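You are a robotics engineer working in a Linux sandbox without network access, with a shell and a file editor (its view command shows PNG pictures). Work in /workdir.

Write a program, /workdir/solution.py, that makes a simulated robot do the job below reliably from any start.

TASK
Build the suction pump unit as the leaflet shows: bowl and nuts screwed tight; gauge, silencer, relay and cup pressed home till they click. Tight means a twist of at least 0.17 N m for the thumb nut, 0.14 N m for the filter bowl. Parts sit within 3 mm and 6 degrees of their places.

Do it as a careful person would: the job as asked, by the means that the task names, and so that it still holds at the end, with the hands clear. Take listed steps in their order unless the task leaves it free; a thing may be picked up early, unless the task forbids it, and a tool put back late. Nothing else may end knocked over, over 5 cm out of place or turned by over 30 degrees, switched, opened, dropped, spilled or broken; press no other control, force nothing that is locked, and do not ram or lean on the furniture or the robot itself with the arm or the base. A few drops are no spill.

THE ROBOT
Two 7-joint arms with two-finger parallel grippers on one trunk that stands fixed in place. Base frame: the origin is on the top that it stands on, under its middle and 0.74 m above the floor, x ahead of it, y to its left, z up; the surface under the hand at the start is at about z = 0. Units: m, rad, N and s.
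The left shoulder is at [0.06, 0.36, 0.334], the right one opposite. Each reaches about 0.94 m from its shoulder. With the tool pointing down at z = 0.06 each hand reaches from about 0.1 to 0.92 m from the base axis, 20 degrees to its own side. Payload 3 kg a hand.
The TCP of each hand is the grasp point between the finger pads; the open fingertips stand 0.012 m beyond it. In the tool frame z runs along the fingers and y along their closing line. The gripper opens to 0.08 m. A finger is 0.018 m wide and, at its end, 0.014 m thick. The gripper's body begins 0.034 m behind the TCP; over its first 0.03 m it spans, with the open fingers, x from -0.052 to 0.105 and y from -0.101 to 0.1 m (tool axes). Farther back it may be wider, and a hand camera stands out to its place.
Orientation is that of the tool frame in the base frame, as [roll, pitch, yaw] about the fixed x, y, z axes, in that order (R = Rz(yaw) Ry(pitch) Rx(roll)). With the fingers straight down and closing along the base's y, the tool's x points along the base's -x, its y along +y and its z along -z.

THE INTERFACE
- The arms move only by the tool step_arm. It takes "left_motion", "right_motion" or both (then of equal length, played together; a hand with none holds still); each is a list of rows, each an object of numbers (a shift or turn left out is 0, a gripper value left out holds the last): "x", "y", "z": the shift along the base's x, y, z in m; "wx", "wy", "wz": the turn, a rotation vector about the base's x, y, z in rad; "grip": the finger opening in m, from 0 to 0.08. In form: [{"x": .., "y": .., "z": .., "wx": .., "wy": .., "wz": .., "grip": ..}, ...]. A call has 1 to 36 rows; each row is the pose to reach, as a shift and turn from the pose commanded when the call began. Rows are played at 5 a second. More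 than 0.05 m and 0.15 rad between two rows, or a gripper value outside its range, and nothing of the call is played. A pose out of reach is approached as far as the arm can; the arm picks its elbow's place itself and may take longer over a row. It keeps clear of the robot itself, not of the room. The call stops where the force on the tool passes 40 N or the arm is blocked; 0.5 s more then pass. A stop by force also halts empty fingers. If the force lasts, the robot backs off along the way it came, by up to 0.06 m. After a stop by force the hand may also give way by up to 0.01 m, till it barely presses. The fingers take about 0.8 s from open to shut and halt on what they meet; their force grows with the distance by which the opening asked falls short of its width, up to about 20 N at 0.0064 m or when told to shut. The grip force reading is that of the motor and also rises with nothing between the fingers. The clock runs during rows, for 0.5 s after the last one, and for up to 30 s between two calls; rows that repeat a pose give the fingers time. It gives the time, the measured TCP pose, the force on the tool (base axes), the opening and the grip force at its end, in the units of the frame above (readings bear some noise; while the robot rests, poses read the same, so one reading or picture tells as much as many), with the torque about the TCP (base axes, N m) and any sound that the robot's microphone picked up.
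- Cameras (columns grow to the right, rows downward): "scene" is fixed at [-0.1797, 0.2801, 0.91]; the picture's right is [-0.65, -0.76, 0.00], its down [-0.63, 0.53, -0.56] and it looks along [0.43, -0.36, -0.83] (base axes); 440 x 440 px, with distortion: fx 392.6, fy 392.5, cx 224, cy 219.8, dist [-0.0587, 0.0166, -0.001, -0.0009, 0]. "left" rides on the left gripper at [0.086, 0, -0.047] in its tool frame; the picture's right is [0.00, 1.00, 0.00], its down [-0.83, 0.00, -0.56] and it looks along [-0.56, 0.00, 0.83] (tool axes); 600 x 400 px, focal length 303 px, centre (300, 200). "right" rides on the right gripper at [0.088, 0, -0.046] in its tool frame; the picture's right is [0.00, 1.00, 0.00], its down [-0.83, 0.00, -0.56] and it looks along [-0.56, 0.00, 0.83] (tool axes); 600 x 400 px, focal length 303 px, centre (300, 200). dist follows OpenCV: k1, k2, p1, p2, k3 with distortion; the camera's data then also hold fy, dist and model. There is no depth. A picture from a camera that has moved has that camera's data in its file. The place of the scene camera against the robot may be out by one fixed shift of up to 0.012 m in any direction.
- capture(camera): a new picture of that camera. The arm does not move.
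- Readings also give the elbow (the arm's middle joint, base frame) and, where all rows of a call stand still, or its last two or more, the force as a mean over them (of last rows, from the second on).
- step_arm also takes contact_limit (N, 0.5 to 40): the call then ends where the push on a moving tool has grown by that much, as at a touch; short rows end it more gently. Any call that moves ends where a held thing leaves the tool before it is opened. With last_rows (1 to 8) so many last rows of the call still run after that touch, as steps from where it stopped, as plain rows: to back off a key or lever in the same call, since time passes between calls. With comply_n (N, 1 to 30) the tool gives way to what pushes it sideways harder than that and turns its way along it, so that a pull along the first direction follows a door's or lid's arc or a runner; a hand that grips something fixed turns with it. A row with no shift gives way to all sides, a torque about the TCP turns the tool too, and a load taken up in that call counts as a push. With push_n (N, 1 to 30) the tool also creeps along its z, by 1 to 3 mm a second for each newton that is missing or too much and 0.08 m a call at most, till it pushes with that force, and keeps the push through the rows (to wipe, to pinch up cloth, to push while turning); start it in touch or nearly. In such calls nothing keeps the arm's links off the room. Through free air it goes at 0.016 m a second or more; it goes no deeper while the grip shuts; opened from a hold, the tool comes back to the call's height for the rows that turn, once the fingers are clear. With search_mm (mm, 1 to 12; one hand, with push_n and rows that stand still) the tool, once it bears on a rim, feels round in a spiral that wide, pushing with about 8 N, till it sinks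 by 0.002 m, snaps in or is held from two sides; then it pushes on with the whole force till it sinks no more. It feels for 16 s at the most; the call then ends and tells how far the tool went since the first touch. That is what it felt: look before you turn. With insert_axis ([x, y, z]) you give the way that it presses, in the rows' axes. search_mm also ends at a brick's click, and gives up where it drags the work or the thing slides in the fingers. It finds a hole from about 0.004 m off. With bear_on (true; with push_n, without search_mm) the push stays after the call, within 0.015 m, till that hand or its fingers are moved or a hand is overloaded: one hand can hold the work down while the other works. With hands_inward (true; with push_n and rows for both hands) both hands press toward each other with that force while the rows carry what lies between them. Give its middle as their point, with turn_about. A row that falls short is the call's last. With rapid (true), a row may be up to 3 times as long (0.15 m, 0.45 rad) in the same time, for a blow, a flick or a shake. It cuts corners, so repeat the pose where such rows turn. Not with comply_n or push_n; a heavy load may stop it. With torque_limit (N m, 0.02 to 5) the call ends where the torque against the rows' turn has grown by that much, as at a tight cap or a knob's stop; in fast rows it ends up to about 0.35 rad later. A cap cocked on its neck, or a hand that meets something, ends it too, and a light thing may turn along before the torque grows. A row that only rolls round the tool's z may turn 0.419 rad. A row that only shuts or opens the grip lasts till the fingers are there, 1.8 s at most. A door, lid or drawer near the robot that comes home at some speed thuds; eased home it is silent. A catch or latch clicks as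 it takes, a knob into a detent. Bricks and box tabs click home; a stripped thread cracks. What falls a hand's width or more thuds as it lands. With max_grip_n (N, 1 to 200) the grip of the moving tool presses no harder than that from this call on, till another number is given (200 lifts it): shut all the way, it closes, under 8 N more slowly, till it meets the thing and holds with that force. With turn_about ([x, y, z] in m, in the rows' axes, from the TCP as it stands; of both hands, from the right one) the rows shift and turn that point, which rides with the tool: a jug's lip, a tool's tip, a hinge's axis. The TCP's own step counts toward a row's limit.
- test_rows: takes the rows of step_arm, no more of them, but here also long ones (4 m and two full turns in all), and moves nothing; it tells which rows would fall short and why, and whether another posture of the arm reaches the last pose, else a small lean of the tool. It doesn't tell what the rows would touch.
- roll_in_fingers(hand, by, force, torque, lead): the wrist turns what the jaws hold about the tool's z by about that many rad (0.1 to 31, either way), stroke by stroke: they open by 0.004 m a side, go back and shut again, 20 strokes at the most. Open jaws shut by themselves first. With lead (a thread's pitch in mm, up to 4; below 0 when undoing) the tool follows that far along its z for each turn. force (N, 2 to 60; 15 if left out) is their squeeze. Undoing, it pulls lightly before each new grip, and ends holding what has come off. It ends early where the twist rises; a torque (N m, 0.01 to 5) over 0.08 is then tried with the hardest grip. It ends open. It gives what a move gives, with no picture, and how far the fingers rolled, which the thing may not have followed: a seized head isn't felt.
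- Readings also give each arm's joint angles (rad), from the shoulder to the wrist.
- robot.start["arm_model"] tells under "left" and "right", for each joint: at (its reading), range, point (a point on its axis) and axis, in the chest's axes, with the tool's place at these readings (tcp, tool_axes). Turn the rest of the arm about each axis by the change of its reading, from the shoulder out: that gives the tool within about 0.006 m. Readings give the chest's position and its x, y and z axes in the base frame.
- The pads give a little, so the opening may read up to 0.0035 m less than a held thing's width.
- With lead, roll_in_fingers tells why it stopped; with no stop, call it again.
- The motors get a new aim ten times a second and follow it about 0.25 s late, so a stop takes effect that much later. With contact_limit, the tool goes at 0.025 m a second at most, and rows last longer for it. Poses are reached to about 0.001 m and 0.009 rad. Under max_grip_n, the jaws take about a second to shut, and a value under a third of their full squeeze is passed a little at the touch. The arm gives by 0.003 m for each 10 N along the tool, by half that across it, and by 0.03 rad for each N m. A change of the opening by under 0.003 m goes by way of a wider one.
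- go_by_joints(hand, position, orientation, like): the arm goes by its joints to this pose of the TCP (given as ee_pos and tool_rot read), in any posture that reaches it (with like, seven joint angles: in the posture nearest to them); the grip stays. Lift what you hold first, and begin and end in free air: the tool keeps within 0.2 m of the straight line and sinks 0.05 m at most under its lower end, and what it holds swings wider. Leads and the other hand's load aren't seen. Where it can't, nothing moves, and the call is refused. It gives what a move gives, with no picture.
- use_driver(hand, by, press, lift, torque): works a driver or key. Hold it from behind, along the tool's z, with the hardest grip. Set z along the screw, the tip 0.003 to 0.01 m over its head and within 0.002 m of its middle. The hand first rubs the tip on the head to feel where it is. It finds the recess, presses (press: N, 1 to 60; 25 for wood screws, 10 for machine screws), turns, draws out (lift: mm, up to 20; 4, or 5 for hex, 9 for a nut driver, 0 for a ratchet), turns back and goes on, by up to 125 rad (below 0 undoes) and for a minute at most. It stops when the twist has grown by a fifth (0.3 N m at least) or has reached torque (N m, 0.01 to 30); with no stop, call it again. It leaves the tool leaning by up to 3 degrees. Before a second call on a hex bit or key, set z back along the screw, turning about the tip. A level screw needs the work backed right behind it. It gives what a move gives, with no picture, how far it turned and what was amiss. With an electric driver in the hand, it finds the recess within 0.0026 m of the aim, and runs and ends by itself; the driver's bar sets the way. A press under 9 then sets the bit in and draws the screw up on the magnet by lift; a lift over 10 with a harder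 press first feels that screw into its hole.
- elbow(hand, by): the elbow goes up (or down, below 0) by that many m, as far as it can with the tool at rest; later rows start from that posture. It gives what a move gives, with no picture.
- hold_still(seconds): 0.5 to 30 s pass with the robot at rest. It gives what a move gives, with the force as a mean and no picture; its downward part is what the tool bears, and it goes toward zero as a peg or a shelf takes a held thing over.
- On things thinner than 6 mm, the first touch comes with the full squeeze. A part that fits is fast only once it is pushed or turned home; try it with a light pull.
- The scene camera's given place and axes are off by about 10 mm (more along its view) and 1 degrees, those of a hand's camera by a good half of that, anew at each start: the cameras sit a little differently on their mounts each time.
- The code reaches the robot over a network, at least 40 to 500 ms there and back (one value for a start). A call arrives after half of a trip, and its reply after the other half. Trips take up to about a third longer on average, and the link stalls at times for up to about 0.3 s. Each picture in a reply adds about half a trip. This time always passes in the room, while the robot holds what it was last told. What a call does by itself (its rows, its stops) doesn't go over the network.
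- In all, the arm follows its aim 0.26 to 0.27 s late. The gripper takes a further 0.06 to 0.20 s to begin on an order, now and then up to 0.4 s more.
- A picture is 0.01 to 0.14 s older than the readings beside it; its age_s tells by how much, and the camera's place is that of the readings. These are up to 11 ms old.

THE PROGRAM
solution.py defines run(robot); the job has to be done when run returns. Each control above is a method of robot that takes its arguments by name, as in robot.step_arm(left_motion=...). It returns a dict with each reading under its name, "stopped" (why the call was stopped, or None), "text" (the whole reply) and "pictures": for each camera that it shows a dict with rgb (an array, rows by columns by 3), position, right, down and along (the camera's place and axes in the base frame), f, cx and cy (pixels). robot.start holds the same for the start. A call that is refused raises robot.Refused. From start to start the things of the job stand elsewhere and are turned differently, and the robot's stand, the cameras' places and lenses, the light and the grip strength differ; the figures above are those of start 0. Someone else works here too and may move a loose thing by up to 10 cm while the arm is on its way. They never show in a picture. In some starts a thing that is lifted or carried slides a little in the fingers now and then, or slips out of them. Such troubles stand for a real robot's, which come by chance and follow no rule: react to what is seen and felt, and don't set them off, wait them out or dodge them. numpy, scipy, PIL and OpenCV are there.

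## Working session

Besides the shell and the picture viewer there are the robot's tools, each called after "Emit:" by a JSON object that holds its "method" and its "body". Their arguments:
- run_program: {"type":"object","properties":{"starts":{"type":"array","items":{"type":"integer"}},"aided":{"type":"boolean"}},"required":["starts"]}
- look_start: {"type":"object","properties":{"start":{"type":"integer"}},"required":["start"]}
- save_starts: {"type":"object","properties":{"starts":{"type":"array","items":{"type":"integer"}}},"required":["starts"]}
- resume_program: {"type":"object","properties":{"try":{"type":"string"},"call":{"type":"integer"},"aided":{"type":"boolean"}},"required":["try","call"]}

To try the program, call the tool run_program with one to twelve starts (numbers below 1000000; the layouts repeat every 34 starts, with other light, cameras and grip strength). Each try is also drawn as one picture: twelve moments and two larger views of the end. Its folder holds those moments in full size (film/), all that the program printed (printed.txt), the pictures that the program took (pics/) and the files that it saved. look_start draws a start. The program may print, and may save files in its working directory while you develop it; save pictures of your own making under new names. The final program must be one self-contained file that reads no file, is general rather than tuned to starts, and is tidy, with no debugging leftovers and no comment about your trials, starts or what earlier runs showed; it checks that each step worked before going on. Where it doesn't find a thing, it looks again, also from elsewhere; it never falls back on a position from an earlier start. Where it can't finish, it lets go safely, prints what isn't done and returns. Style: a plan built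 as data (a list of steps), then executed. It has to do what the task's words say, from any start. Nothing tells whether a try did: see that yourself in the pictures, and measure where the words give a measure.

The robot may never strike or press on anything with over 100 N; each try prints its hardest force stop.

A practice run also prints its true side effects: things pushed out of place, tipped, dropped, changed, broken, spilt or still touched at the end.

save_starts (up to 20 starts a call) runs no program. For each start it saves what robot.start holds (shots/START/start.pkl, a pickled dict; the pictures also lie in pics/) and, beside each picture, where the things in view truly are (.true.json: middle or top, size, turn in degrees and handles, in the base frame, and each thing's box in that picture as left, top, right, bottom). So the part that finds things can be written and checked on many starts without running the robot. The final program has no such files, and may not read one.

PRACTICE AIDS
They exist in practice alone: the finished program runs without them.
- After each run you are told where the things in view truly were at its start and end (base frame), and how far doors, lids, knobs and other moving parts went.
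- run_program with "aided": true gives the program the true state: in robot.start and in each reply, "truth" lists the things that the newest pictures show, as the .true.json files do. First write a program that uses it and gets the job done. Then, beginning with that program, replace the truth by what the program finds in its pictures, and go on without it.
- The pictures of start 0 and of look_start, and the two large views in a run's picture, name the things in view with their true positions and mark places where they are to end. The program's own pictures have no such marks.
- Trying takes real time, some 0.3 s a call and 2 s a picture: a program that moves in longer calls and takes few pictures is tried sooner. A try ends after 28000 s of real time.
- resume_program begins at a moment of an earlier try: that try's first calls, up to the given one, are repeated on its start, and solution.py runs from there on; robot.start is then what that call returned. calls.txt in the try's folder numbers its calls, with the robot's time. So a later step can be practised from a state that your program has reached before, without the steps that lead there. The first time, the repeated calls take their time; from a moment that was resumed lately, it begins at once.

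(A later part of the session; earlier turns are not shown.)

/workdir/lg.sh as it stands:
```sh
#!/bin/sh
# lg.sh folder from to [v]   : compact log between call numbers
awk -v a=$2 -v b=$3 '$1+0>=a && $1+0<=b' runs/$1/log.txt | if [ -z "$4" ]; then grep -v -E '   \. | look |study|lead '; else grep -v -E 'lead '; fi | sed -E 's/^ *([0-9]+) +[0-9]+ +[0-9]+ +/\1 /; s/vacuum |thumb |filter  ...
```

Emit:
{"method": "run_program", "body": {"starts": [170,171,173,174,175,177,178,180,181,184,188,189], "aided": true}}

```text
start 170: the program ran to its end; ended at 1619 s after 695 calls; force stops 0; side effects: none; picture: runs/027_start170/film.png
truly, at the start (base frame, m): pump chassis middle [0.261, -0.126, 0.041], turned -86.0 degrees; rubber pad middle [0.021, 0.151, 0.006], turned 150.0 degrees; vacuum pump middle [0.106, 0.16, 0.03], turned -146.0 degrees; clamp plate middle [0.385, 0.128, 0.023], turned -88.0 degrees; filter element middle [0.366, -0.443, 0.009], turned -2.0 degrees; valve coil middle [0.292, -0.369, 0.023], turned 57.0 degrees; thumb nut middle [0.325, 0.112, 0.015], turned -98.0 degrees; thumb nut middle [0.28, 0.083, 0.015], turned 155.0 degrees; filter bowl middle [0.109, -0.144, 0.024], turned -139.0 degrees; vacuum gauge middle [0.418, -0.301, 0.014], turned -41.0 degrees; bronze silencer middle [0.167, -0.449, 0.008], turned 123.0 degrees; relay middle [0.422, -0.102, 0.016], turned 37.0 degrees; suction cup middle [0.387, -0.497, 0.014], turned -135.0 degrees; leaflet middle [0.596, -0.185, 0.154], turned -88.0 degrees; small parts board middle [0.285, -0.345, 0.014], turned -90.0 degrees; large parts board middle [0.3, 0.125, 0.01], turned -88.0 degrees
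truly, at the end (base frame, m): pump chassis middle [0.261, -0.125, 0.041], turned -87.0 degrees; rubber pad middle [0.3, -0.073, 0.015], turned 3.0 degrees; vacuum pump middle [0.3, -0.072, 0.051], turned 93.0 degrees; clamp plate middle [0.3, -0.073, 0.045], turned -87.0 degrees; filter element middle [0.221, -0.153, 0.048], turned -79.0 degrees; valve coil middle [0.225, -0.219, 0.052], turned -4.0 degrees; thumb nut middle [0.303, -0.122, 0.054], turned 93.0 degrees; thumb nut middle [0.225, -0.219, 0.073], turned 124.0 degrees; filter bowl middle [0.221, -0.152, 0.049], turned -66.0 degrees; vacuum gauge middle [0.418, -0.301, 0.014], turned -41.0 degrees; bronze silencer middle [0.167, -0.449, 0.008], turned 123.0 degrees; relay middle [0.422, -0.102, 0.016], turned 37.0 degrees; suction cup middle [0.387, -0.497, 0.014], turned -135.0 degrees
Stopped: the arm cannot go down there. Not done: bronze silencer, vacuum gauge, suction cup, relay

start 171: the program ran to its end; ended at 1046 s after 449 calls; force stops 0; side effects: none; picture: runs/027_start171/film.png
truly, at the start (base frame, m): pump chassis middle [0.275, -0.19, 0.041], turned 8.0 degrees; rubber pad middle [0.394, 0.218, 0.006], turned 83.0 degrees; vacuum pump middle [0.435, -0.041, 0.035], turned 118.0 degrees; clamp plate middle [0.44, 0.075, 0.023], turned -89.0 degrees; filter element middle [0.459, -0.289, 0.015], turned -77.0 degrees; valve coil middle [0.14, -0.435, 0.015], turned -36.0 degrees; thumb nut middle [0.47, -0.198, 0.007], turned 173.0 degrees; thumb nut middle [0.278, 0.027, 0.015], turned 141.0 degrees; thumb nut middle [0.119, -0.022, 0.007], turned -149.0 degrees; filter bowl middle [0.253, -0.351, 0.032], turned 63.0 degrees; vacuum gauge middle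 [0.439, -0.481, 0.021], turned -54.0 degrees; bronze silencer middle [0.426, -0.541, 0.008], turned 13.0 degrees; relay middle [0.285, 0.116, 0.024], turned -160.0 degrees; suction cup middle [0.35, -0.491, 0.014], turned -147.0 degrees; leaflet middle [0.645, -0.212, 0.154], turned -84.0 degrees; small parts board middle [0.335, -0.395, 0.014], turned -90.0 degrees
truly, at the end (base frame, m): pump chassis middle [0.273, -0.188, 0.041], turned 8.0 degrees; rubber pad middle [0.218, -0.153, 0.015], turned -172.0 degrees; vacuum pump middle [0.218, -0.154, 0.051], turned -171.0 degrees; clamp plate middle [0.217, -0.153, 0.045], turned 8.0 degrees; filter element middle [0.459, -0.289, 0.015], turned -77.0 degrees; valve coil middle [0.14, -0.435, 0.015], turned -36.0 degrees; thumb nut middle [0.168, -0.16, 0.054], turned 69.0 degrees; thumb nut middle [0.267, -0.147, 0.054], turned 143.0 degrees; thumb nut middle [0.119, -0.022, 0.007], turned -149.0 degrees; filter bowl middle [0.253, -0.351, 0.032], turned 63.0 degrees; vacuum gauge middle [0.439, -0.481, 0.021], turned -54.0 degrees; bronze silencer middle [0.426, -0.541, 0.008], turned 13.0 degrees; relay middle [0.285, 0.116, 0.024], turned -160.0 degrees; suction cup middle [0.35, -0.491, 0.014], turned -147.0 degrees
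Stopped: the arm cannot go down there. Not done: valve coil, filter element, thumb nut, filter bowl, bronze silencer, vacuum gauge, suction cup, relay

start 173: the program ran to its end; ended at 1522 s after 737 calls; force stops 0; side effects: none; picture: runs/027_start173/film.png
truly, at the start (base frame, m): pump chassis middle [0.314, -0.363, 0.041], turned -94.0 degrees; rubber pad middle [0.121, -0.181, 0.006], turned -126.0 degrees; vacuum pump middle [0.097, -0.222, 0.03], turned 109.0 degrees; clamp plate middle [0.43, -0.12, 0.023], turned -90.0 degrees; filter element middle [0.519, -0.664, 0.015], turned -97.0 degrees; valve coil middle [0.4, -0.712, 0.015], turned -57.0 degrees; thumb nut middle [0.433, -0.012, 0.01], turned 92.0 degrees; thumb nut middle [0.105, -0.057, 0.007], turned 12.0 degrees; thumb nut middle [0.329, -0.028, 0.015], turned -155.0 degrees; vacuum gauge middle [0.163, -0.507, 0.021], turned -41.0 degrees; bronze silencer middle [0.47, -0.333, 0.022], turned -58.0 degrees; relay middle [0.312, 0.027, 0.016], turned 121.0 degrees; leaflet middle [0.64, -0.308, 0.154], turned -96.0 degrees; small parts board middle [0.335, -0.595, 0.014], turned -90.0 degrees; red plug middle [0.41, 0.074, 0.008], turned -90.0 degrees; large parts board middle [0.345, -0.12, 0.01], turned -90.0 degrees
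truly, at the end (base frame, m): pump chassis middle [0.314, -0.359, 0.041], turned -95.0 degrees; rubber pad middle [0.36, -0.312, 0.015], turned -95.0 degrees; vacuum pump middle [0.359, -0.313, 0.051], turned 176.0 degrees; clamp plate middle [0.359, -0.312, 0.045], turned -95.0 degrees; filter element middle [0.27, -0.381, 0.048], turned 18.0 degrees; valve coil middle [0.264, -0.448, 0.052], turned -82.0 degrees; thumb nut middle [0.356, -0.363, 0.054], turned 122.0 degrees; thumb nut middle [0.364, -0.263, 0.054], turned 86.0 degrees; thumb nut middle [0.264, -0.448, 0.073], turned -105.0 degrees; filter bowl middle [0.27, -0.381, 0.049], turned -173.0 degrees; vacuum gauge middle [0.276, -0.311, 0.038], turned 50.0 degrees; bronze silencer middle [0.351, -0.415, 0.037], turned -72.0 degrees; relay middle [0.348, -0.46, 0.035], turned 85.0 degrees; suction cup middle [0.28, -0.258, 0.048], turned -167.0 degrees
The pump unit is built.

start 174: the program ran to its end; ended at 1498 s after 708 calls; force stops 0; side effects: none; picture: runs/027_start174/film.png
truly, at the start (base frame, m): pump chassis middle [0.309, -0.115, 0.041], turned -97.0 degrees; rubber pad middle [0.14, 0.017, 0.006], turned -71.0 degrees; vacuum pump middle [0.118, 0.238, 0.03], turned 105.0 degrees; clamp plate middle [0.43, 0.13, 0.023], turned -90.0 degrees; filter element middle [0.461, -0.016, 0.015], turned -121.0 degrees; valve coil middle [0.084, -0.194, 0.015], turned -45.0 degrees; thumb nut middle [0.465, 0.037, 0.015], turned -151.0 degrees; thumb nut middle [0.168, -0.126, 0.007], turned 170.0 degrees; filter bowl middle [0.463, -0.085, 0.024], turned -107.0 degrees; vacuum gauge middle [0.449, -0.317, 0.029], turned -115.0 degrees; bronze silencer middle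 [0.322, -0.288, 0.016], turned 59.0 degrees; relay middle [0.3, 0.289, 0.016], turned -36.0 degrees; suction cup middle [0.282, -0.484, 0.014], turned 101.0 degrees; leaflet middle [0.618, -0.214, 0.154], turned -90.0 degrees; red plug middle [0.41, 0.324, 0.008], turned -90.0 degrees; red plug middle [0.41, 0.396, 0.008], turned -90.0 degrees
truly, at the end (base frame, m): pump chassis middle [0.31, -0.114, 0.041], turned -96.0 degrees; vacuum pump middle [0.357, -0.068, 0.051], turned -96.0 degrees; clamp plate middle [0.356, -0.069, 0.045], turned -96.0 degrees; filter element middle [0.265, -0.134, 0.048], turned -168.0 degrees; valve coil middle [0.259, -0.201, 0.052], turned -58.0 degrees; thumb nut middle [0.26, 0.183, 0.015], turned -60.0 degrees; filter bowl middle [0.463, -0.085, 0.024], turned -107.0 degrees; vacuum gauge middle [0.449, -0.317, 0.029], turned -115.0 degrees; bronze silencer middle [0.16, -0.079, 0.008], turned 29.0 degrees; relay middle [0.3, 0.289, 0.016], turned -36.0 degrees; suction cup middle [0.282, -0.484, 0.014], turned 101.0 degrees
Stopped: the hands have no room at the thumb nut. Not done: thumb nut, filter bowl, bronze silencer, vacuum gauge, suction cup, relay

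start 175: the program ran to its end; ended at 1691 s after 698 calls; force stops 0; side effects: none; picture: runs/027_start175/film.png
truly, at the start (base frame, m): pump chassis middle [0.243, -0.174, 0.041], turned -91.0 degrees; rubber pad middle [0.213, -0.009, 0.013], turned 56.0 degrees; vacuum pump middle [0.132, 0.229, 0.03], turned -25.0 degrees; clamp plate middle [0.43, 0.08, 0.023], turned -90.0 degrees; filter element middle [0.403, -0.237, 0.015], turned 71.0 degrees; valve coil middle [0.492, -0.446, 0.015], turned -168.0 degrees; thumb nut middle [0.331, 0.163, 0.015], turned 161.0 degrees; thumb nut middle [0.38, -0.004, 0.015], turned -174.0 degrees; thumb nut middle [0.121, 0.001, 0.007], turned 97.0 degrees; filter bowl middle [0.43, -0.504, 0.017], turned -8.0 degrees; vacuum gauge middle [0.444, -0.17, 0.021], turned 120.0 degrees; bronze silencer middle [0.298, -0.517, 0.022], turned -14.0 degrees; relay middle [0.318, 0.102, 0.024], turned -31.0 degrees; suction cup middle [0.365, -0.373, 0.022], turned -78.0 degrees; leaflet middle [0.643, -0.07, 0.154], turned -84.0 degrees; small parts board middle [0.335, -0.395, 0.014], turned -90.0 degrees
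truly, at the end (base frame, m): pump chassis middle [0.243, -0.172, 0.041], turned -92.0 degrees; rubber pad middle [0.287, -0.123, 0.015], turned -2.0 degrees; vacuum pump middle [0.287, -0.123, 0.051], turned -2.0 degrees; clamp plate middle [0.286, -0.123, 0.045], turned -92.0 degrees; filter element middle [0.201, -0.195, 0.048], turned 23.0 degrees; valve coil middle [0.198, -0.262, 0.052], turned -145.0 degrees; thumb nut middle [0.288, -0.073, 0.054], turned 64.0 degrees; thumb nut middle [0.198, -0.262, 0.073], turned 48.0 degrees; thumb nut middle [0.285, -0.173, 0.054], turned 124.0 degrees; filter bowl middle [0.201, -0.196, 0.049], turned -8.0 degrees; vacuum gauge middle [0.203, -0.126, 0.038], turned 42.0 degrees; bronze silencer middle [0.284, -0.225, 0.037], turned -71.0 degrees; relay middle [0.282, -0.27, 0.035], turned -2.0 degrees; suction cup middle [0.204, -0.073, 0.047], turned -12.0 degrees
The pump unit is built.

start 177: the program ran to its end; ended at 2241 s after 1021 calls; force stops 0; side effects: none; picture: runs/027_start177/film.png
truly, at the start (base frame, m): pump chassis middle [0.301, -0.262, 0.041], turned -95.0 degrees; rubber pad middle [0.452, -0.207, 0.006], turned -83.0 degrees; vacuum pump middle [0.13, 0.082, 0.03], turned 140.0 degrees; clamp plate middle [0.43, -0.02, 0.023], turned -90.0 degrees; filter element middle [0.18, -0.453, 0.015], turned 178.0 degrees; valve coil middle [0.33, -0.616, 0.015], turned -65.0 degrees; thumb nut middle [0.127, -0.204, 0.007], turned 105.0 degrees; thumb nut middle [0.192, 0.141, 0.007], turned -43.0 degrees; thumb nut middle [0.291, 0.137, 0.007], turned 59.0 degrees; filter bowl middle [0.42, -0.559, 0.032], turned 149.0 degrees; vacuum gauge middle [0.456, -0.448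, 0.021], turned 38.0 degrees; bronze silencer middle [0.253, -0.455, 0.016], turned 12.0 degrees; relay middle [0.181, -0.241, 0.016], turned -106.0 degrees; small parts board middle [0.335, -0.495, 0.014], turned -90.0 degrees; leaflet middle [0.628, -0.339, 0.154], turned -88.0 degrees; large parts board middle [0.345, -0.02, 0.01], turned -90.0 degrees
truly, at the end (base frame, m): pump chassis middle [0.301, -0.26, 0.041], turned -96.0 degrees; rubber pad middle [0.349, -0.214, 0.015], turned 174.0 degrees; vacuum pump middle [0.348, -0.214, 0.051], turned 84.0 degrees; clamp plate middle [0.347, -0.216, 0.045], turned -96.0 degrees; filter element middle [0.257, -0.28, 0.048], turned -88.0 degrees; valve coil middle [0.249, -0.347, 0.052], turned -117.0 degrees; thumb nut middle [0.343, -0.264, 0.054], turned 73.0 degrees; thumb nut middle [0.353, -0.165, 0.054], turned -48.0 degrees; thumb nut middle [0.25, -0.348, 0.073], turned 39.0 degrees; filter bowl middle [0.257, -0.281, 0.049], turned 124.0 degrees; vacuum gauge middle [0.264, -0.211, 0.038], turned -18.0 degrees; bronze silencer middle [0.338, -0.316, 0.037], turned 41.0 degrees; relay middle [0.333, -0.361, 0.035], turned 84.0 degrees; suction cup middle [0.269, -0.158, 0.047], turned 39.0 degrees
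The pump unit is built.

start 178: the program ran to its end; ended at 1767 s after 855 calls; force stops 0; side effects: none; picture: runs/027_start178/film.png
truly, at the start (base frame, m): pump chassis middle [0.302, -0.265, 0.041], turned -93.0 degrees; rubber pad middle [0.107, 0.077, 0.011], turned -53.0 degrees; vacuum pump middle [0.107, 0.007, 0.034], turned 151.0 degrees; clamp plate middle [0.342, 0.0, 0.023], turned -85.0 degrees; filter element middle [0.182, -0.22, 0.015], turned -126.0 degrees; valve coil middle [0.321, -0.599, 0.013], turned 14.0 degrees; thumb nut middle [0.227, -0.099, 0.015], turned 121.0 degrees; thumb nut middle [0.432, -0.182, 0.007], turned 114.0 degrees; thumb nut middle [0.175, 0.035, 0.015], turned 36.0 degrees; vacuum gauge middle [0.432, -0.62, 0.021], turned 79.0 degrees; bronze silencer middle [0.414, -0.4, 0.022], turned -145.0 degrees; relay middle [0.135, -0.203, 0.016], turned 151.0 degrees; suction cup middle [0.325, -0.486, 0.022], turned 40.0 degrees; leaflet middle [0.644, -0.242, 0.154], turned -94.0 degrees; small parts board middle [0.335, -0.495, 0.014], turned -90.0 degrees; red plug middle [0.41, 0.174, 0.008], turned -90.0 degrees
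truly, at the end (base frame, m): pump chassis middle [0.302, -0.261, 0.041], turned -93.0 degrees; rubber pad middle [0.347, -0.214, 0.015], turned 176.0 degrees; vacuum pump middle [0.347, -0.214, 0.051], turned -93.0 degrees; clamp plate middle [0.346, -0.214, 0.045], turned -93.0 degrees; filter element middle [0.259, -0.284, 0.048], turned -75.0 degrees; valve coil middle [0.255, -0.35, 0.052], turned -71.0 degrees; thumb nut middle [0.35, -0.164, 0.054], turned 89.0 degrees; thumb nut middle [0.255, -0.351, 0.073], turned -102.0 degrees; thumb nut middle [0.344, -0.264, 0.054], turned -50.0 degrees; filter bowl middle [0.259, -0.284, 0.049], turned 114.0 degrees; vacuum gauge middle [0.263, -0.214, 0.038], turned 148.0 degrees; bronze silencer middle [0.341, -0.316, 0.037], turned -129.0 degrees; relay middle [0.339, -0.361, 0.035], turned 87.0 degrees; suction cup middle [0.266, -0.162, 0.047], turned 116.0 degrees
The pump unit is built.

start 180: the program ran to its end; ended at 1862 s after 863 calls; force stops 0; side effects: none; picture: runs/027_start180/film.png
truly, at the start (base frame, m): pump chassis middle [0.31, -0.17, 0.041], turned -90.0 degrees; rubber pad middle [0.429, -0.024, 0.013], turned 54.0 degrees; vacuum pump middle [0.349, 0.215, 0.03], turned -33.0 degrees; clamp plate middle [0.43, 0.08, 0.023], turned -90.0 degrees; filter element middle [0.187, -0.091, 0.015], turned 134.0 degrees; valve coil middle [0.184, -0.398, 0.023], turned 169.0 degrees; thumb nut middle [0.16, 0.058, 0.007], turned 56.0 degrees; thumb nut middle [0.169, -0.212, 0.007], turned 37.0 degrees; thumb nut middle [0.554, 0.184, 0.007], turned 60.0 degrees; filter bowl middle [0.465, -0.523, 0.024], turned -90.0 degrees; vacuum gauge middle [0.254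, -0.467, 0.029], turned 60.0 degrees; bronze silencer middle [0.271, -0.363, 0.016], turned 87.0 degrees; relay middle [0.435, -0.283, 0.016], turned 6.0 degrees; suction cup middle [0.491, -0.362, 0.014], turned -100.0 degrees; leaflet middle [0.635, -0.23, 0.154], turned -91.0 degrees; small parts board middle [0.292, -0.405, 0.014], turned -91.0 degrees
truly, at the end (base frame, m): pump chassis middle [0.307, -0.168, 0.041], turned -91.0 degrees; rubber pad middle [0.351, -0.119, 0.015], turned 89.0 degrees; vacuum pump middle [0.349, -0.119, 0.051], turned 0.0 degrees; clamp plate middle [0.349, -0.118, 0.045], turned -90.0 degrees; filter element middle [0.265, -0.192, 0.048], turned 141.0 degrees; valve coil middle [0.264, -0.259, 0.052], turned 113.0 degrees; thumb nut middle [0.349, -0.168, 0.054], turned 69.0 degrees; thumb nut middle [0.35, -0.068, 0.054], turned 127.0 degrees; thumb nut middle [0.264, -0.259, 0.073], turned 47.0 degrees; filter bowl middle [0.265, -0.192, 0.049], turned -11.0 degrees; vacuum gauge middle [0.266, -0.122, 0.038], turned 87.0 degrees; bronze silencer middle [0.349, -0.22, 0.037], turned -138.0 degrees; relay middle [0.348, -0.265, 0.035], turned 90.0 degrees; suction cup middle [0.266, -0.069, 0.047], turned -18.0 degrees
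The pump unit is built.

start 181: the program ran to its end; ended at 1639 s after 728 calls; force stops 0; side effects: none; picture: runs/027_start181/film.png
truly, at the start (base frame, m): pump chassis middle [0.299, -0.18, 0.041], turned 175.0 degrees; rubber pad middle [0.077, 0.149, 0.006], turned 19.0 degrees; vacuum pump middle [0.343, 0.101, 0.038], turned 14.0 degrees; clamp plate middle [0.43, 0.08, 0.023], turned -90.0 degrees; filter element middle [0.183, -0.357, 0.015], turned 92.0 degrees; valve coil middle [0.163, -0.427, 0.015], turned 27.0 degrees; thumb nut middle [0.105, -0.015, 0.007], turned -28.0 degrees; thumb nut middle [0.441, 0.187, 0.01], turned 120.0 degrees; thumb nut middle [0.228, 0.088, 0.015], turned 159.0 degrees; filter bowl middle [0.335, -0.529, 0.024], turned 0.0 degrees; vacuum gauge middle [0.497, -0.313, 0.021], turned -87.0 degrees; bronze silencer middle [0.276, -0.376, 0.016], turned -91.0 degrees; relay middle [0.293, -0.06, 0.016], turned -107.0 degrees; suction cup middle [0.405, -0.499, 0.014], turned -66.0 degrees; leaflet middle [0.643, -0.142, 0.154], turned -92.0 degrees; small parts board middle [0.358, -0.376, 0.014], turned -84.0 degrees
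truly, at the end (base frame, m): pump chassis middle [0.298, -0.18, 0.041], turned 174.0 degrees; vacuum pump middle [0.343, -0.226, 0.051], turned 85.0 degrees; clamp plate middle [0.344, -0.227, 0.045], turned -5.0 degrees; filter element middle [0.277, -0.135, 0.048], turned 66.0 degrees; valve coil middle [0.21, -0.129, 0.052], turned 147.0 degrees; thumb nut middle [0.21, -0.129, 0.073], turned 72.0 degrees; thumb nut middle [0.294, -0.222, 0.054], turned 168.0 degrees; thumb nut middle [0.393, -0.231, 0.054], turned -17.0 degrees; filter bowl middle [0.277, -0.136, 0.049], turned -85.0 degrees; vacuum gauge middle [0.347, -0.142, 0.038], turned -77.0 degrees; bronze silencer middle [0.242, -0.217, 0.037], turned 109.0 degrees; relay middle [0.197, -0.212, 0.035], turned 174.0 degrees; suction cup middle [0.399, -0.148, 0.047], turned 42.0 degrees
The pump unit is built.

start 184: the program ran to its end; ended at 1837 s after 832 calls; force stops 0; side effects: none; picture: runs/027_start184/film.png
truly, at the start (base frame, m): pump chassis middle [0.31, -0.27, 0.041], turned -90.0 degrees; rubber pad middle [0.455, 0.088, 0.012], turned 98.0 degrees; vacuum pump middle [0.148, -0.117, 0.03], turned 32.0 degrees; clamp plate middle [0.43, -0.02, 0.023], turned -90.0 degrees; filter element middle [0.505, -0.49, 0.015], turned -108.0 degrees; thumb nut middle [0.376, 0.08, 0.015], turned 66.0 degrees; thumb nut middle [0.371, -0.132, 0.011], turned -3.0 degrees; thumb nut middle [0.444, -0.191, 0.007], turned 162.0 degrees; filter bowl middle [0.29, -0.517, 0.032], turned -25.0 degrees; vacuum gauge middle [0.187, -0.439, 0.021], turned -162.0 degrees; bronze silencer middle [0.33, -0.569, 0.016], turned -146.0 degrees; relay middle [0.189, -0.297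, 0.016], turned -154.0 degrees; suction cup middle [0.495, -0.523, 0.011], turned -7.0 degrees; small parts board middle [0.335, -0.495, 0.014], turned -90.0 degrees; leaflet middle [0.651, -0.303, 0.154], turned -88.0 degrees; large parts board middle [0.345, -0.019, 0.01], turned -90.0 degrees
truly, at the end (base frame, m): pump chassis middle [0.311, -0.268, 0.041], turned -90.0 degrees; rubber pad middle [0.352, -0.218, 0.015], turned 90.0 degrees; vacuum pump middle [0.352, -0.218, 0.051], turned 0.0 degrees; clamp plate middle [0.352, -0.217, 0.045], turned -90.0 degrees; filter element middle [0.27, -0.293, 0.048], turned -49.0 degrees; valve coil middle [0.269, -0.36, 0.052], turned -109.0 degrees; thumb nut middle [0.353, -0.168, 0.054], turned -9.0 degrees; thumb nut middle [0.269, -0.36, 0.073], turned -72.0 degrees; thumb nut middle [0.353, -0.268, 0.054], turned -159.0 degrees; filter bowl middle [0.269, -0.293, 0.049], turned 18.0 degrees; vacuum gauge middle [0.269, -0.223, 0.038], turned -20.0 degrees; bronze silencer middle [0.353, -0.32, 0.037], turned -36.0 degrees; relay middle [0.189, -0.297, 0.016], turned -154.0 degrees; suction cup middle [0.269, -0.17, 0.047], turned 173.0 degrees
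Stopped: the arm cannot go down there. Not done: relay

start 188: the program ran to its end; ended at 1524 s after 834 calls; force stops 0; side effects: none; picture: runs/027_start188/film.png
truly, at the start (base frame, m): pump chassis middle [0.276, -0.177, 0.041], turned -86.0 degrees; rubber pad middle [0.347, 0.098, 0.014], turned -111.0 degrees; vacuum pump middle [0.131, 0.086, 0.03], turned -155.0 degrees; clamp plate middle [0.43, 0.08, 0.023], turned -90.0 degrees; filter element middle [0.482, -0.367, 0.015], turned -96.0 degrees; valve coil middle [0.393, -0.504, 0.015], turned 17.0 degrees; thumb nut middle [0.462, -0.073, 0.007], turned -75.0 degrees; thumb nut middle [0.4, -0.062, 0.007], turned -93.0 degrees; thumb nut middle [0.238, -0.019, 0.015], turned 150.0 degrees; filter bowl middle [0.28, -0.536, 0.024], turned -145.0 degrees; vacuum gauge middle [0.197, -0.391, 0.021], turned 82.0 degrees; bronze silencer middle [0.491, -0.486, 0.022], turned 12.0 degrees; relay middle [0.113, -0.105, 0.016], turned -2.0 degrees; suction cup middle [0.376, -0.397, 0.022], turned 71.0 degrees; small parts board middle [0.335, -0.395, 0.014], turned -90.0 degrees; leaflet middle [0.646, -0.21, 0.154], turned -88.0 degrees
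truly, at the end (base frame, m): pump chassis middle [0.469, -0.016, 0.052], turned 64.0 degrees; rubber pad middle [0.406, -0.042, 0.033], turned -26.0 degrees; vacuum pump middle [0.412, -0.045, 0.068], turned -26.0 degrees; clamp plate middle [0.41, -0.044, 0.063], turned 64.0 degrees; filter element middle [0.518, -0.012, 0.052], turned 62.0 degrees; valve coil middle [0.548, 0.048, 0.056], turned 151.0 degrees; thumb nut middle [0.433, 0.001, 0.072], turned 175.0 degrees; thumb nut middle [0.39, -0.089, 0.072], turned 14.0 degrees; thumb nut middle [0.551, 0.046, 0.082], turned 41.0 degrees; filter bowl middle [0.28, -0.536, 0.024], turned -145.0 degrees; vacuum gauge middle [0.197, -0.391, 0.021], turned 82.0 degrees; bronze silencer middle [0.491, -0.486, 0.022], turned 12.0 degrees; relay middle [0.113, -0.105, 0.016], turned -2.0 degrees; suction cup middle [0.376, -0.397, 0.022], turned 71.0 degrees
Stopped: the chassis is not where it was. Not done: thumb nut, filter bowl, bronze silencer, vacuum gauge, suction cup, relay

start 189: the program ran to its end; ended at 2098 s after 899 calls; force stops 0; side effects: none; picture: runs/027_start189/film.png
truly, at the start (base frame, m): pump chassis middle [0.26, -0.22, 0.041], turned -90.0 degrees; rubber pad middle [0.133, 0.182, 0.006], turned -40.0 degrees; vacuum pump middle [0.013, -0.098, 0.03], turned 136.0 degrees; clamp plate middle [0.38, 0.03, 0.023], turned -90.0 degrees; filter element middle [0.445, -0.276, 0.015], turned -75.0 degrees; valve coil middle [0.291, -0.546, 0.023], turned 1.0 degrees; thumb nut middle [0.242, 0.038, 0.015], turned -128.0 degrees; thumb nut middle [0.41, -0.108, 0.007], turned 134.0 degrees; filter bowl middle [0.125, -0.172, 0.024], turned 42.0 degrees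; vacuum gauge middle [0.399, -0.183, 0.021], turned -108.0 degrees; bronze silencer middle [0.277, -0.472, 0.016], turned 60.0 degrees; relay middle [0.132, -0.087, 0.016], turned 149.0 degrees; suction cup middle [0.367, -0.508, 0.022], turned 51.0 degrees; leaflet middle [0.605, -0.171, 0.154], turned -89.0 degrees; small parts board middle [0.31, -0.485, 0.014], turned -113.0 degrees; large parts board middle [0.295, 0.03, 0.01], turned -90.0 degrees
truly, at the end (base frame, m): pump chassis middle [0.247, -0.213, 0.041], turned -95.0 degrees; rubber pad middle [0.294, -0.166, 0.015], turned 85.0 degrees; vacuum pump middle [0.294, -0.166, 0.051], turned -95.0 degrees; clamp plate middle [0.294, -0.166, 0.045], turned -95.0 degrees; filter element middle [0.204, -0.234, 0.048], turned 145.0 degrees; valve coil middle [0.198, -0.302, 0.052], turned -46.0 degrees; thumb nut middle [0.289, -0.216, 0.054], turned 162.0 degrees; thumb nut middle [0.198, -0.301, 0.073], turned 129.0 degrees; thumb nut middle [0.297, -0.116, 0.054], turned 141.0 degrees; filter bowl middle [0.204, -0.234, 0.049], turned -19.0 degrees; vacuum gauge middle [0.209, -0.165, 0.038], turned 155.0 degrees; bronze silencer middle [0.285, -0.268, 0.037], turned -173.0 degrees; relay middle [0.282, -0.313, 0.035], turned -94.0 degrees; suction cup middle [0.213, -0.112, 0.047], turned 75.0 degrees
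The pump unit is built.
```

```bash
cd /workdir && cp -r runs/027_* keep/ && du -sh keep && for s in 170 171 173 174 175 177 178 180 181 184 188 189; do echo "== $s cpu $(tail -1 runs/027_start$s/log.txt | awk '{print $3}')"; grep -E '!!' runs/027_start$s/log.txt | sed -E 's/^ *([0-9]+) +[0-9]+ +[0-9]+ +/\1 /' | cut -c1-110 | awk '{k=$0; sub(/^[0-9]+ /,"",k); if(k==p){n++} else {if(n)printf(" x%d",n+1); printf("\n%s",$0); n=0}; p=k} END{if(n)printf(" x%d",n+1); print ""}' | grep -v '^$' | head -14; done
```

```text
2.4G	keep
== 170 cpu 157
29 !! travel right ([-2.455 -0.585 -0.77  -2.6    0.008  1.311  0.002], [-2.208 -0.774 -0.993 -2.598 -0.091  1
60 !! travel left array the left arm found no way x2
599 !! pick  the arm cannot go down there x6
682 !! make_room  the hands have no room at the bronze silencer
691 !! pick  the arm cannot go down there
== 171 cpu 148
320 !! pick  the arm cannot go down there x8
== 173 cpu 109
== 174 cpu 139
199 !! feel  the thumb nut slipped out of the fingers x2
498 !! make_room  the hands have no room at the thumb nut x5
657 !! feel  the thumb nut slipped out of the fingers
699 !! make_room  the hands have no room at the thumb nut
== 175 cpu 101
26 !! travel right ([-2.204 -0.708 -0.913 -2.62   0.008  1.364  0.202], [-2.018 -0.914 -1.075 -2.618 -0.102  1
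95 !! pick  the hand met something on its way down
== 177 cpu 178
360 !! travel right ([ 0.681 -0.068 -0.099 -2.818 -0.299  1.985 -0.15 ], [ 0.167 -0.075  0.427 -2.821 -0.262  
367 !! feel  the filter element slipped out of the fingers
456 !! close_on left <thumb nut [291 137 7] t0 y126 err[-74.2 13.1 -0.5]> [291.9 135.7 16.8] 0.0232 the finger
476 !! travel left ([-1.259  0.796 -0.061 -1.377  0.053  2.171 -0.725], [-1.263  0.798 -0.054 -1.374  0.047  2
483 !! feel  the thumb nut slipped out of the fingers x2
704 !! pick  the arm cannot go down there x4
== 178 cpu 97
== 180 cpu 121
26 !! travel right ([-2.204 -0.713 -0.919 -2.619  0.     1.359  0.202], [-2.501 -0.538 -0.644 -2.616  0.109  1
467 !! feel  the filter bowl slipped out of the fingers
661 !! travel left ([-1.293  1.166 -0.104 -0.782  0.116  2.204 -0.038], [-1.488  1.189  0.331 -0.773 -0.355  2
702 !! travel left ([-1.3    1.159 -0.086 -0.784  0.085  2.196  3.166], [-1.11   1.224 -0.536 -0.76   0.568  2
725 !! travel left ([-1.153  1.209 -0.449 -0.757  0.524  2.144 -0.272]) None the left arm found no way
== 181 cpu 117
27 !! travel right ([-2.204 -0.715 -0.921 -2.618 -0.003  1.358  0.202], [-2.5   -0.539 -0.647 -2.616  0.106  1
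322 !! pick  the hand met something on its way down
== 184 cpu 193
671 !! travel right ([ 0.853 -0.039  0.134 -2.737  0.012  2.698 -0.083], [ 0.893 -0.039  0.093 -2.737  0.008  
675 !! feel  the suction cup slipped out of the fingers
743 !! pick  the arm cannot go down there
749 !! make_room  the hands have no room at the relay
760 !! pick  the arm cannot go down there x3
796 !! make_room  the hands have no room at the relay x2
811 !! pick  the arm cannot go down there
== 188 cpu 75
42 !! travel right ([ 0.08  -0.185  0.353 -2.731  0.594  2.202  1.602], [ 0.243 -0.09   0.315 -2.617  0.358  2
168 !! close_on left <thumb nut [462 -73 7] t1 y-19 err[62.4 -11.0 0.2]> [462.2 -72.9 17.7] 0.0232 the fingers
483 !! travel left array stopped (left hand): the held thing left the tool; the commanded pose is now the meas
485 !! refit_chassis (view#482, view#485) the chassis is not where it was
528 !! refit_chassis (view#523, view#528) the chassis is not where it was
572 !! refit_chassis (view#567, view#572) the chassis is not where it was
616 !! refit_chassis (view#611, view#616) the chassis is not where it was
660 !! refit_chassis (view#655, view#660) the chassis is not where it was
705 !! refit_chassis (view#700, view#705) the chassis is not where it was
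749 !! refit_chassis (view#744, view#749) the chassis is not where it was
793 !! refit_chassis (view#788, view#793) the chassis is not where it was
== 189 cpu 102
90 !! travel right ([ 2.163 -0.204 -0.193 -2.968 -0.67   2.469  1.002], [ 1.4   -0.263  0.818 -2.737 -0.018  2
580 !! withdraw left the left hand is caught
585 !! screw  the hand met something on its way down
612 !! withdraw left the left hand is caught
643 !! screw  the filter bowl is not tight
841 !! travel right ([-0.361  0.463  0.804 -2.068 -0.308  1.454 -2.998], [-0.727  0.364  0.531 -2.14   0.036  
```

```bash
cd /workdir && df -h /workdir | tail -1; W=230 ./lg.sh 027_start188 395 486 v | tail -75
```

```text
/dev/vda        252G  9.7G   72G  12% /
421 REFUSED go_by_joints was refused: it found no way there; nothing moved [ 0.04 -0.26  0.15  2.41  0.11  1.39 -3.  ]
421 REFUSED go_by_joints was refused: it found no way there; nothing moved [ 0.04 -0.3   0.13  2.36  0.1   1.42 -2.62]
421 REFUSED go_by_joints was refused: it found no way there; nothing moved [ 0.04 -0.32  0.12  2.33  0.09  1.44 -2.44]
423 . r rows2 [-4.6 4.5 -18.2] lim8 > [435.6 -286.0 348.0] F [ 0.  1. -0.] o35.2 g0   
423 REFUSED go_by_joints was refused: it found no way there; nothing moved [ 0.04 -0.3   0.13  2.36  0.1   1.42 -2.62]
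425 . r rows2 [-5.0 5.6 -17.7] lim8 > [431.7 -280.4 330.3] F [ 0. -0. -0.] o35.2 g0   
425 REFUSED go_by_joints was refused: it found no way there; nothing moved [ 0.04 -0.26  0.15  2.41  0.11  1.39 -3.  ]
425 REFUSED go_by_joints was refused: it found no way there; nothing moved [ 0.04 -0.28  0.14  2.38  0.11  1.41 -2.81]
427 . r rows2 [-7.4 4.1 -17.6] lim8 > [423.9 -277.2 312.3] F [ 1.  1. -0.] o35.2 g0   
427 REFUSED go_by_joints was refused: it found no way there; nothing moved [ 0.04 -0.26  0.15  2.41  0.11  1.39 -3.  ]
429 . r rows2 [-6.7 4.8 -16.9] lim8 > [417.6 -270.7 295.4] F [1. 0. 1.] o35.2 g0   
430 look [ 0.242 -0.271  0.128] 0.21 1 (right) array = view#430
432 regard (view#432, view#430) = 0.0003612
432 in hand was <nut [242 -271 129] t0 y-145 err[0.6 -0.3 -0.5]> now <nut [242 -271 129] t0 y-145 err[0.5 -0.4 -0.3]>
432 refit_chassis (view#432, view#430) (<nut [242 -271 129] t0 y-145 err[0.5 -0.4 -0.3]>) = 0.0003404
433 . l rows2 [-0.4 0.9 -34.7] lim5 > [240.7 -270.7 103.3] F [-0.  0. -0.] o21.5 g43   
434 . l rows13 [0.4 0.2 -19.4] lim4 > [240.8 -270.0 87.6] F [-1. -0.  0.] o21.5 g43 STOP row 12 (left hand): the force on the tool changed by as much as was asked
435 . l grip 30.2 > [240.8 -269.9 87.6] F [0. 0. 0.] o30.3 g0   
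436 . l rows3 [-0.0 0.0 49.5] lim10 > [239.9 -269.4 137.3] F [-0. -0. -1.] o30.3 g0   
436 measure nut left
441 look [ 0.241 -0.27   0.079] 0.17 0.85 = view#441
441 refit_chassis (view#437, view#441) = 0.00048
441 SITS at 73.4 <nut [241 -270 80] t0 y-146 err[-0.4 -0.3 0.9]> <chassis [275 -175 41] t0 y-86 err[-0.6 -0.4 -0.2]>
441 = True
441 screw nut
441 screwing 0.015 0.0307 = (l:g0/15.0/w31 t0 c1.3, 2.5)
443 . l grip 30.7 > [358.6 564.1 590.8] F [-2.  0. -0.] o30.3 g0   
444 REFUSED go_by_joints was refused: it found no way there; nothing moved [ 1.2   0.57  0.1   1.8  -0.07  0.78 -0.68]
445 REFUSED go_by_joints was refused: it found no way there; nothing moved [ 1.2   0.57  0.1   1.8  -0.07  0.78 -0.68]
446 REFUSED go_by_joints was refused: it found no way there; nothing moved [ 1.2   0.57  0.1   1.8  -0.07  0.78 -0.68]
448 . l rows9 [-139.6 -68.7 -75.3] lim8 > [242.1 -272.0 130.7] F [ 0. -0.  0.] o30.3 g0   
450 . l rows2 [-1.5 1.7 -24.1] lim6 > [239.9 -270.3 106.8] F [-0. -0.  0.] o30.3 g0   
451 . l rows9 [0.7 -0.0 -25.2] lim4 > [241.0 -268.8 81.6] F [0. 1. 0.] o30.3 g0   
452 . l wind15 > [241.1 -270.5 81.3] F [ 2. -2.  0.] o22.8 g25  ["left hand out of reach, approached as far as the arm can: row 6 (row 6: the arm would meet the robot's body; short by 0.0 m and 0.192 rad)"] q7 2.30
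453 . l wind15 > [241.1 -270.5 81.3] F [ 2. -2.  1.] o22.8 g25  ["left hand out of reach, approached as far as the arm can: row 2 (row 2: the arm would meet the robot's body; short by 0.0 m and 0.419 rad)"] q7 2.30
454 . l wind15 > [241.1 -270.5 81.3] F [ 2. -3. -0.] o22.8 g25  ["left hand out of reach, approached as far as the arm can: row 2 (row 2: the arm would meet the robot's body; short by 0.0 m and 0.419 rad)"] q7 2.30
455 . l wind15 > [241.0 -270.5 81.3] F [ 1. -2. -1.] o22.8 g25  ["left hand out of reach, approached as far as the arm can: row 2 (row 2: the arm would meet the robot's body; short by 0.0 m and 0.419 rad)"] q7 2.30
456 . l wind15 > [241.0 -270.5 81.3] F [ 2. -2.  1.] o22.8 g25  ["left hand out of reach, approached as far as the arm can: row 2 (row 2: the arm would meet the robot's body; short by 0.0 m and 0.419 rad)"] q7 2.30
457 . l wind15 > [241.0 -270.5 81.3] F [ 1. -3.  0.] o22.8 g25  ["left hand out of reach, approached as far as the arm can: row 2 (row 2: the arm would meet the robot's body; short by 0.0 m and 0.419 rad)"] q7 2.30
458 . l wind15 > [241.0 -270.5 81.3] F [ 1. -2.  0.] o22.8 g25  ["left hand out of reach, approached as far as the arm can: row 2 (row 2: the arm would meet the robot's body; short by 0.0 m and 0.419 rad)"] q7 2.30
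459 . l wind15 > [241.0 -270.5 81.3] F [ 1. -3. -1.] o22.8 g25  ["left hand out of reach, approached as far as the arm can: row 2 (row 2: the arm would meet the robot's body; short by 0.0 m and 0.419 rad)"] q7 2.30
460 . l wind15 > [241.0 -270.5 81.3] F [ 2. -3.  1.] o22.8 g24  ["left hand out of reach, approached as far as the arm can: row 2 (row 2: the arm would meet the robot's body; short by 0.0 m and 0.419 rad)"] q7 2.30
461 . l wind15 > [241.0 -270.5 81.3] F [ 2. -2.  0.] o22.7 g25  ["left hand out of reach, approached as far as the arm can: row 2 (row 2: the arm would meet the robot's body; short by 0.0 m and 0.419 rad)"] q7 2.30
462 . l wind15 > [241.0 -270.5 81.3] F [ 2. -3. -0.] o22.7 g25  ["left hand out of reach, approached as far as the arm can: row 2 (row 2: the arm would meet the robot's body; short by 0.001 m and 0.419 rad)"] q7 2.30
463 . l wind15 > [241.0 -270.5 81.3] F [ 2. -2.  1.] o22.7 g24  ["left hand out of reach, approached as far as the arm can: row 2 (row 2: the arm would meet the robot's body; short by 0.0 m and 0.419 rad)"] q7 2.30
464 . l wind15 > [241.0 -270.5 81.3] F [ 2. -2. -0.] o22.7 g24  ["left hand out of reach, approached as far as the arm can: row 2 (row 2: the arm would meet the robot's body; short by 0.0 m and 0.419 rad)"] q7 2.30
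465 . l wind15 > [241.0 -270.5 81.3] F [ 2. -2. -1.] o22.7 g25  ["left hand out of reach, approached as far as the arm can: row 2 (row 2: the arm would meet the robot's body; short by 0.0 m and 0.419 rad)"] q7 2.30
466 . l wind15 > [241.0 -270.5 81.3] F [ 2. -2.  1.] o22.7 g25  ["left hand out of reach, approached as far as the arm can: row 2 (row 2: the arm would meet the robot's body; short by 0.0 m and 0.419 rad)"] q7 2.30
467 . l wind15 > [241.0 -270.5 81.3] F [ 1. -3.  0.] o22.7 g24  ["left hand out of reach, approached as far as the arm can: row 2 (row 2: the arm would meet the robot's body; short by 0.0 m and 0.419 rad)"] q7 2.30
468 . l wind15 > [241.0 -270.5 81.2] F [ 2. -3.  1.] o22.7 g25  ["left hand out of reach, approached as far as the arm can: row 2 (row 2: the arm would meet the robot's body; short by 0.0 m and 0.419 rad)"] q7 2.30
469 . l wind15 > [241.0 -270.5 81.2] F [ 2. -3. -0.] o22.7 g25  ["left hand out of reach, approached as far as the arm can: row 2 (row 2: the arm would meet the robot's body; short by 0.0 m and 0.419 rad)"] q7 2.30
470 . l wind15 > [241.0 -270.5 81.2] F [ 2. -3. -0.] o22.7 g24  ["left hand out of reach, approached as far as the arm can: row 2 (row 2: the arm would meet the robot's body; short by 0.0 m and 0.419 rad)"] q7 2.30
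471 . l wind15 > [241.0 -270.4 81.3] F [ 2. -2.  0.] o22.8 g24  ["left hand out of reach, approached as far as the arm can: row 2 (row 2: the arm would meet the robot's body; short by 0.0 m and 0.419 rad)"] q7 2.30
472 . l wind15 > [240.9 -270.4 81.2] F [ 1. -1. -0.] o22.8 g24  ["left hand out of reach, approached as far as the arm can: row 2 (row 2: the arm would meet the robot's body; short by 0.0 m and 0.419 rad)"] q7 2.30
473 . l wind15 > [240.9 -270.4 81.2] F [ 2. -2.  0.] o22.8 g24  ["left hand out of reach, approached as far as the arm can: row 2 (row 2: the arm would meet the robot's body; short by 0.001 m and 0.419 rad)"] q7 2.30
474 . l wind15 > [240.9 -270.4 81.2] F [ 2. -4.  0.] o22.8 g24  ["left hand out of reach, approached as far as the arm can: row 2 (row 2: the arm would meet the robot's body; short by 0.0 m and 0.419 rad)"] q7 2.30
475 . l wind15 > [240.9 -270.4 81.2] F [ 2. -3.  0.] o22.8 g24  ["left hand out of reach, approached as far as the arm can: row 2 (row 2: the arm would meet the robot's body; short by 0.0 m and 0.419 rad)"] q7 2.30
476 . l wind15 > [240.9 -270.4 81.2] F [ 1. -2.  0.] o22.8 g24  ["left hand out of reach, approached as far as the arm can: row 2 (row 2: the arm would meet the robot's body; short by 0.0 m and 0.419 rad)"] q7 2.30
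477 . l wind26 > [240.9 -270.4 81.2] F [ 1. -2.  0.] o22.8 g24  ["left hand out of reach, approached as far as the arm can: row 3 (row 3: the arm would meet the robot's body; short by 0.0 m and 0.105 rad)"] q7 2.30
478 . l wind26 > [240.9 -270.4 81.2] F [ 2. -3. -0.] o22.8 g24  ["left hand out of reach, approached as far as the arm can: row 3 (row 3: the arm would meet the robot's body; short by 0.0 m and 0.105 rad)"] q7 2.30
479 . l rows3 [-0.0 0.0 50.4] lim10 > [239.8 -269.7 81.3] F [-2.  2.  0.] o21.7 g25 STOP row 1 (left hand): the force on the tool changed by as much as was asked
480 . l rows3 [1.1 -0.7 50.3] lim20 > [239.6 -267.0 95.8] F [ -4.  -8. -10.] o21.7 g25 STOP row 2 (left hand): the force on the tool changed by as much as was asked
481 . l rows9 [1.3 -3.4 35.8] lim- > [244.8 -268.0 127.6] F [  2.   4. -17.] o22.4 g27   
481 measure nut left
483 DEVIATED [ 0.23  0.17  0.1   0.03 -0.   -0.28 -0.49] [ 0.09  0.04  0.29  1.88 -0.25  1.26 -1.16]
483 . l go_by_joints > [548.4 -15.6 301.6] F [4. 4. 0.] o0.8 g0 STOP stopped (left hand): the held thing left the tool
483 !! travel left array stopped (left hand): the held thing left the tool
485 look [ 0.241 -0.27   0.08 ] 0.17 0.85 = view#485
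485 !! refit_chassis (view#482, view#485) the chassis is not where it was
485 .. measure  the chassis is not where it was
485 .. screw  the chassis is not where it was
485 screw nut
485 screwing 0.015 0.0307 = (l:g0/15.0/w31 t0 c1.3, 2.5)
486 . l grip 30.7 > [256.7 -243.2 168.4] F [ 0. -0.  0.] o30.8 g0   
486 REFUSED go_by_joints was refused: it found no way there; nothing moved [ 1.2   0.57  0.1   1.8  -0.07  0.78 -0.68]
```

```bash
cd /workdir && for s in 170 171 184 177; do echo == $s; grep -E 'TEST|best |snatching|make_room|cannot go' runs/027_start$s/log.txt | awk -v a=$( [ $s = 170 ] && echo 590 || ([ $s = 171 ] && echo 310 || ([ $s = 184 ] && echo 735 || echo 695))) '$1+0>=a' | grep -v '\.\. ' | sed -E 's/^ *([0-9]+) +[0-9]+ +[0-9]+ +/\1 /' | grep -v 'cannot go' | cut -c1-250 | head -9; done
```

```text
== 170
592 best None = None
592 make_room <bronze silencer [168 -449 8] t89 y118 err[1.0 -0.3 0.2]> [306.2 -174.3 19.0]
592 snatching  = l:None t48 c6.9
599 TEST left hand would fall short: row 8 (row 8: the arm would meet the robot's body; short by 0.013 m and 0.0 rad; no clear posture reaches the last pose from here)
609 best None = None
609 make_room <bronze silencer [167 -449 8] t88 y-47 err[0.4 -0.0 0.2]> [306.2 -174.3 19.0]
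609 snatching  = r:None t47 c6.9
614 TEST right hand would fall short: row 6 (row 6: the arm would meet the robot's body; short by 0.012 m and 0.0 rad; no clear posture reaches the last pose from here; it does with the tool turned by [-0.105, 0.244, 0.017] rad about the base axes)
620 best None = None
== 171
311 best None = None
311 make_room <valve coil [140 -435 15] t0 y6 err[-0.1 0.0 0.0]> [369.8 -217.1 36.6]
311 snatching  = r:None t59 c5.0
320 TEST right hand would fall short: row 5, 6 (row 5: the arm would meet the robot's body; short by 0.019 m and 0.0 rad; no clear posture reaches the last pose from here)
330 best None = None
330 make_room <valve coil [140 -435 15] t0 y-52 err[-0.5 0.3 -0.0]> [369.8 -217.1 36.6]
330 snatching  = r:None t61 c11.4
338 TEST right hand would fall short: row 5, 6 (row 5: the arm would meet the robot's body; short by 0.015 m and 0.0 rad; no clear posture reaches the last pose from here)
349 best None = None
== 184
740 best None = None
740 make_room <relay [189 -297 16] t0 y-153 err[0.3 -0.0 -0.2]> [353.4 -365.2 19.3]
740 snatching  = r:None t56 c8.9
743 TEST right hand would fall short: row 7 (row 7: the arm would meet the robot's body; short by 0.019 m and 0.0 rad; no clear posture reaches the last pose from here; it does with the tool turned by [-0.262, 0.017, -0.07] rad about the base axes)
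749 best None = None
749 make_room <relay [189 -297 16] t0 y25 err[-0.2 -0.1 -0.2]> [353.4 -365.2 19.3]
749 snatching  = None
749 !! make_room  the hands have no room at the relay
755 best None = None
== 177
704 TEST left hand would fall short: row 5 (row 5: the arm would meet the robot's body; short by 0.007 m and 0.0 rad; no clear posture reaches the last pose from here)
712 best None = (l:g105/12.2/w16 t15 c5.8, pass>g15/42.8/w16 c0.8, r:g15/42.8/w16 t15 c1.7)
721 TEST left hand would fall short: row 5 (row 5: the arm would meet the robot's body; short by 0.009 m and 0.0 rad; no clear posture reaches the last pose from here)
729 best None = (l:g105/12.2/w16 t15 c10.1, pass>g15/42.8/w16 c0.8, r:g15/42.8/w16 t15 c1.7)
741 TEST left hand would fall short: row 5 (row 5: the arm would meet the robot's body; short by 0.009 m and 0.0 rad; no clear posture reaches the last pose from here)
752 best None = (l:g105/34.2/w16 t22 c2.0, pass>g135/9.1/w16 c1.7, pass>g0/40.0/w16 c0.5, l:g0/40.0/w16 t0 c0.5)
761 TEST left hand would fall short: row 4, 5 (row 4: the arm would meet the robot's body; short by 0.01 m and 0.0 rad; no clear posture reaches the last pose from here)
771 best None = (l:g105/12.2/w16 t15 c13.8, pass>g15/42.8/w16 c0.8, r:g15/42.8/w16 t15 c1.7)
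786 best hold left g105/11.8/w16 = (pass>g15/42.8/w16 c0.7, r:g15/42.8/w16 t15 c1.7)
```

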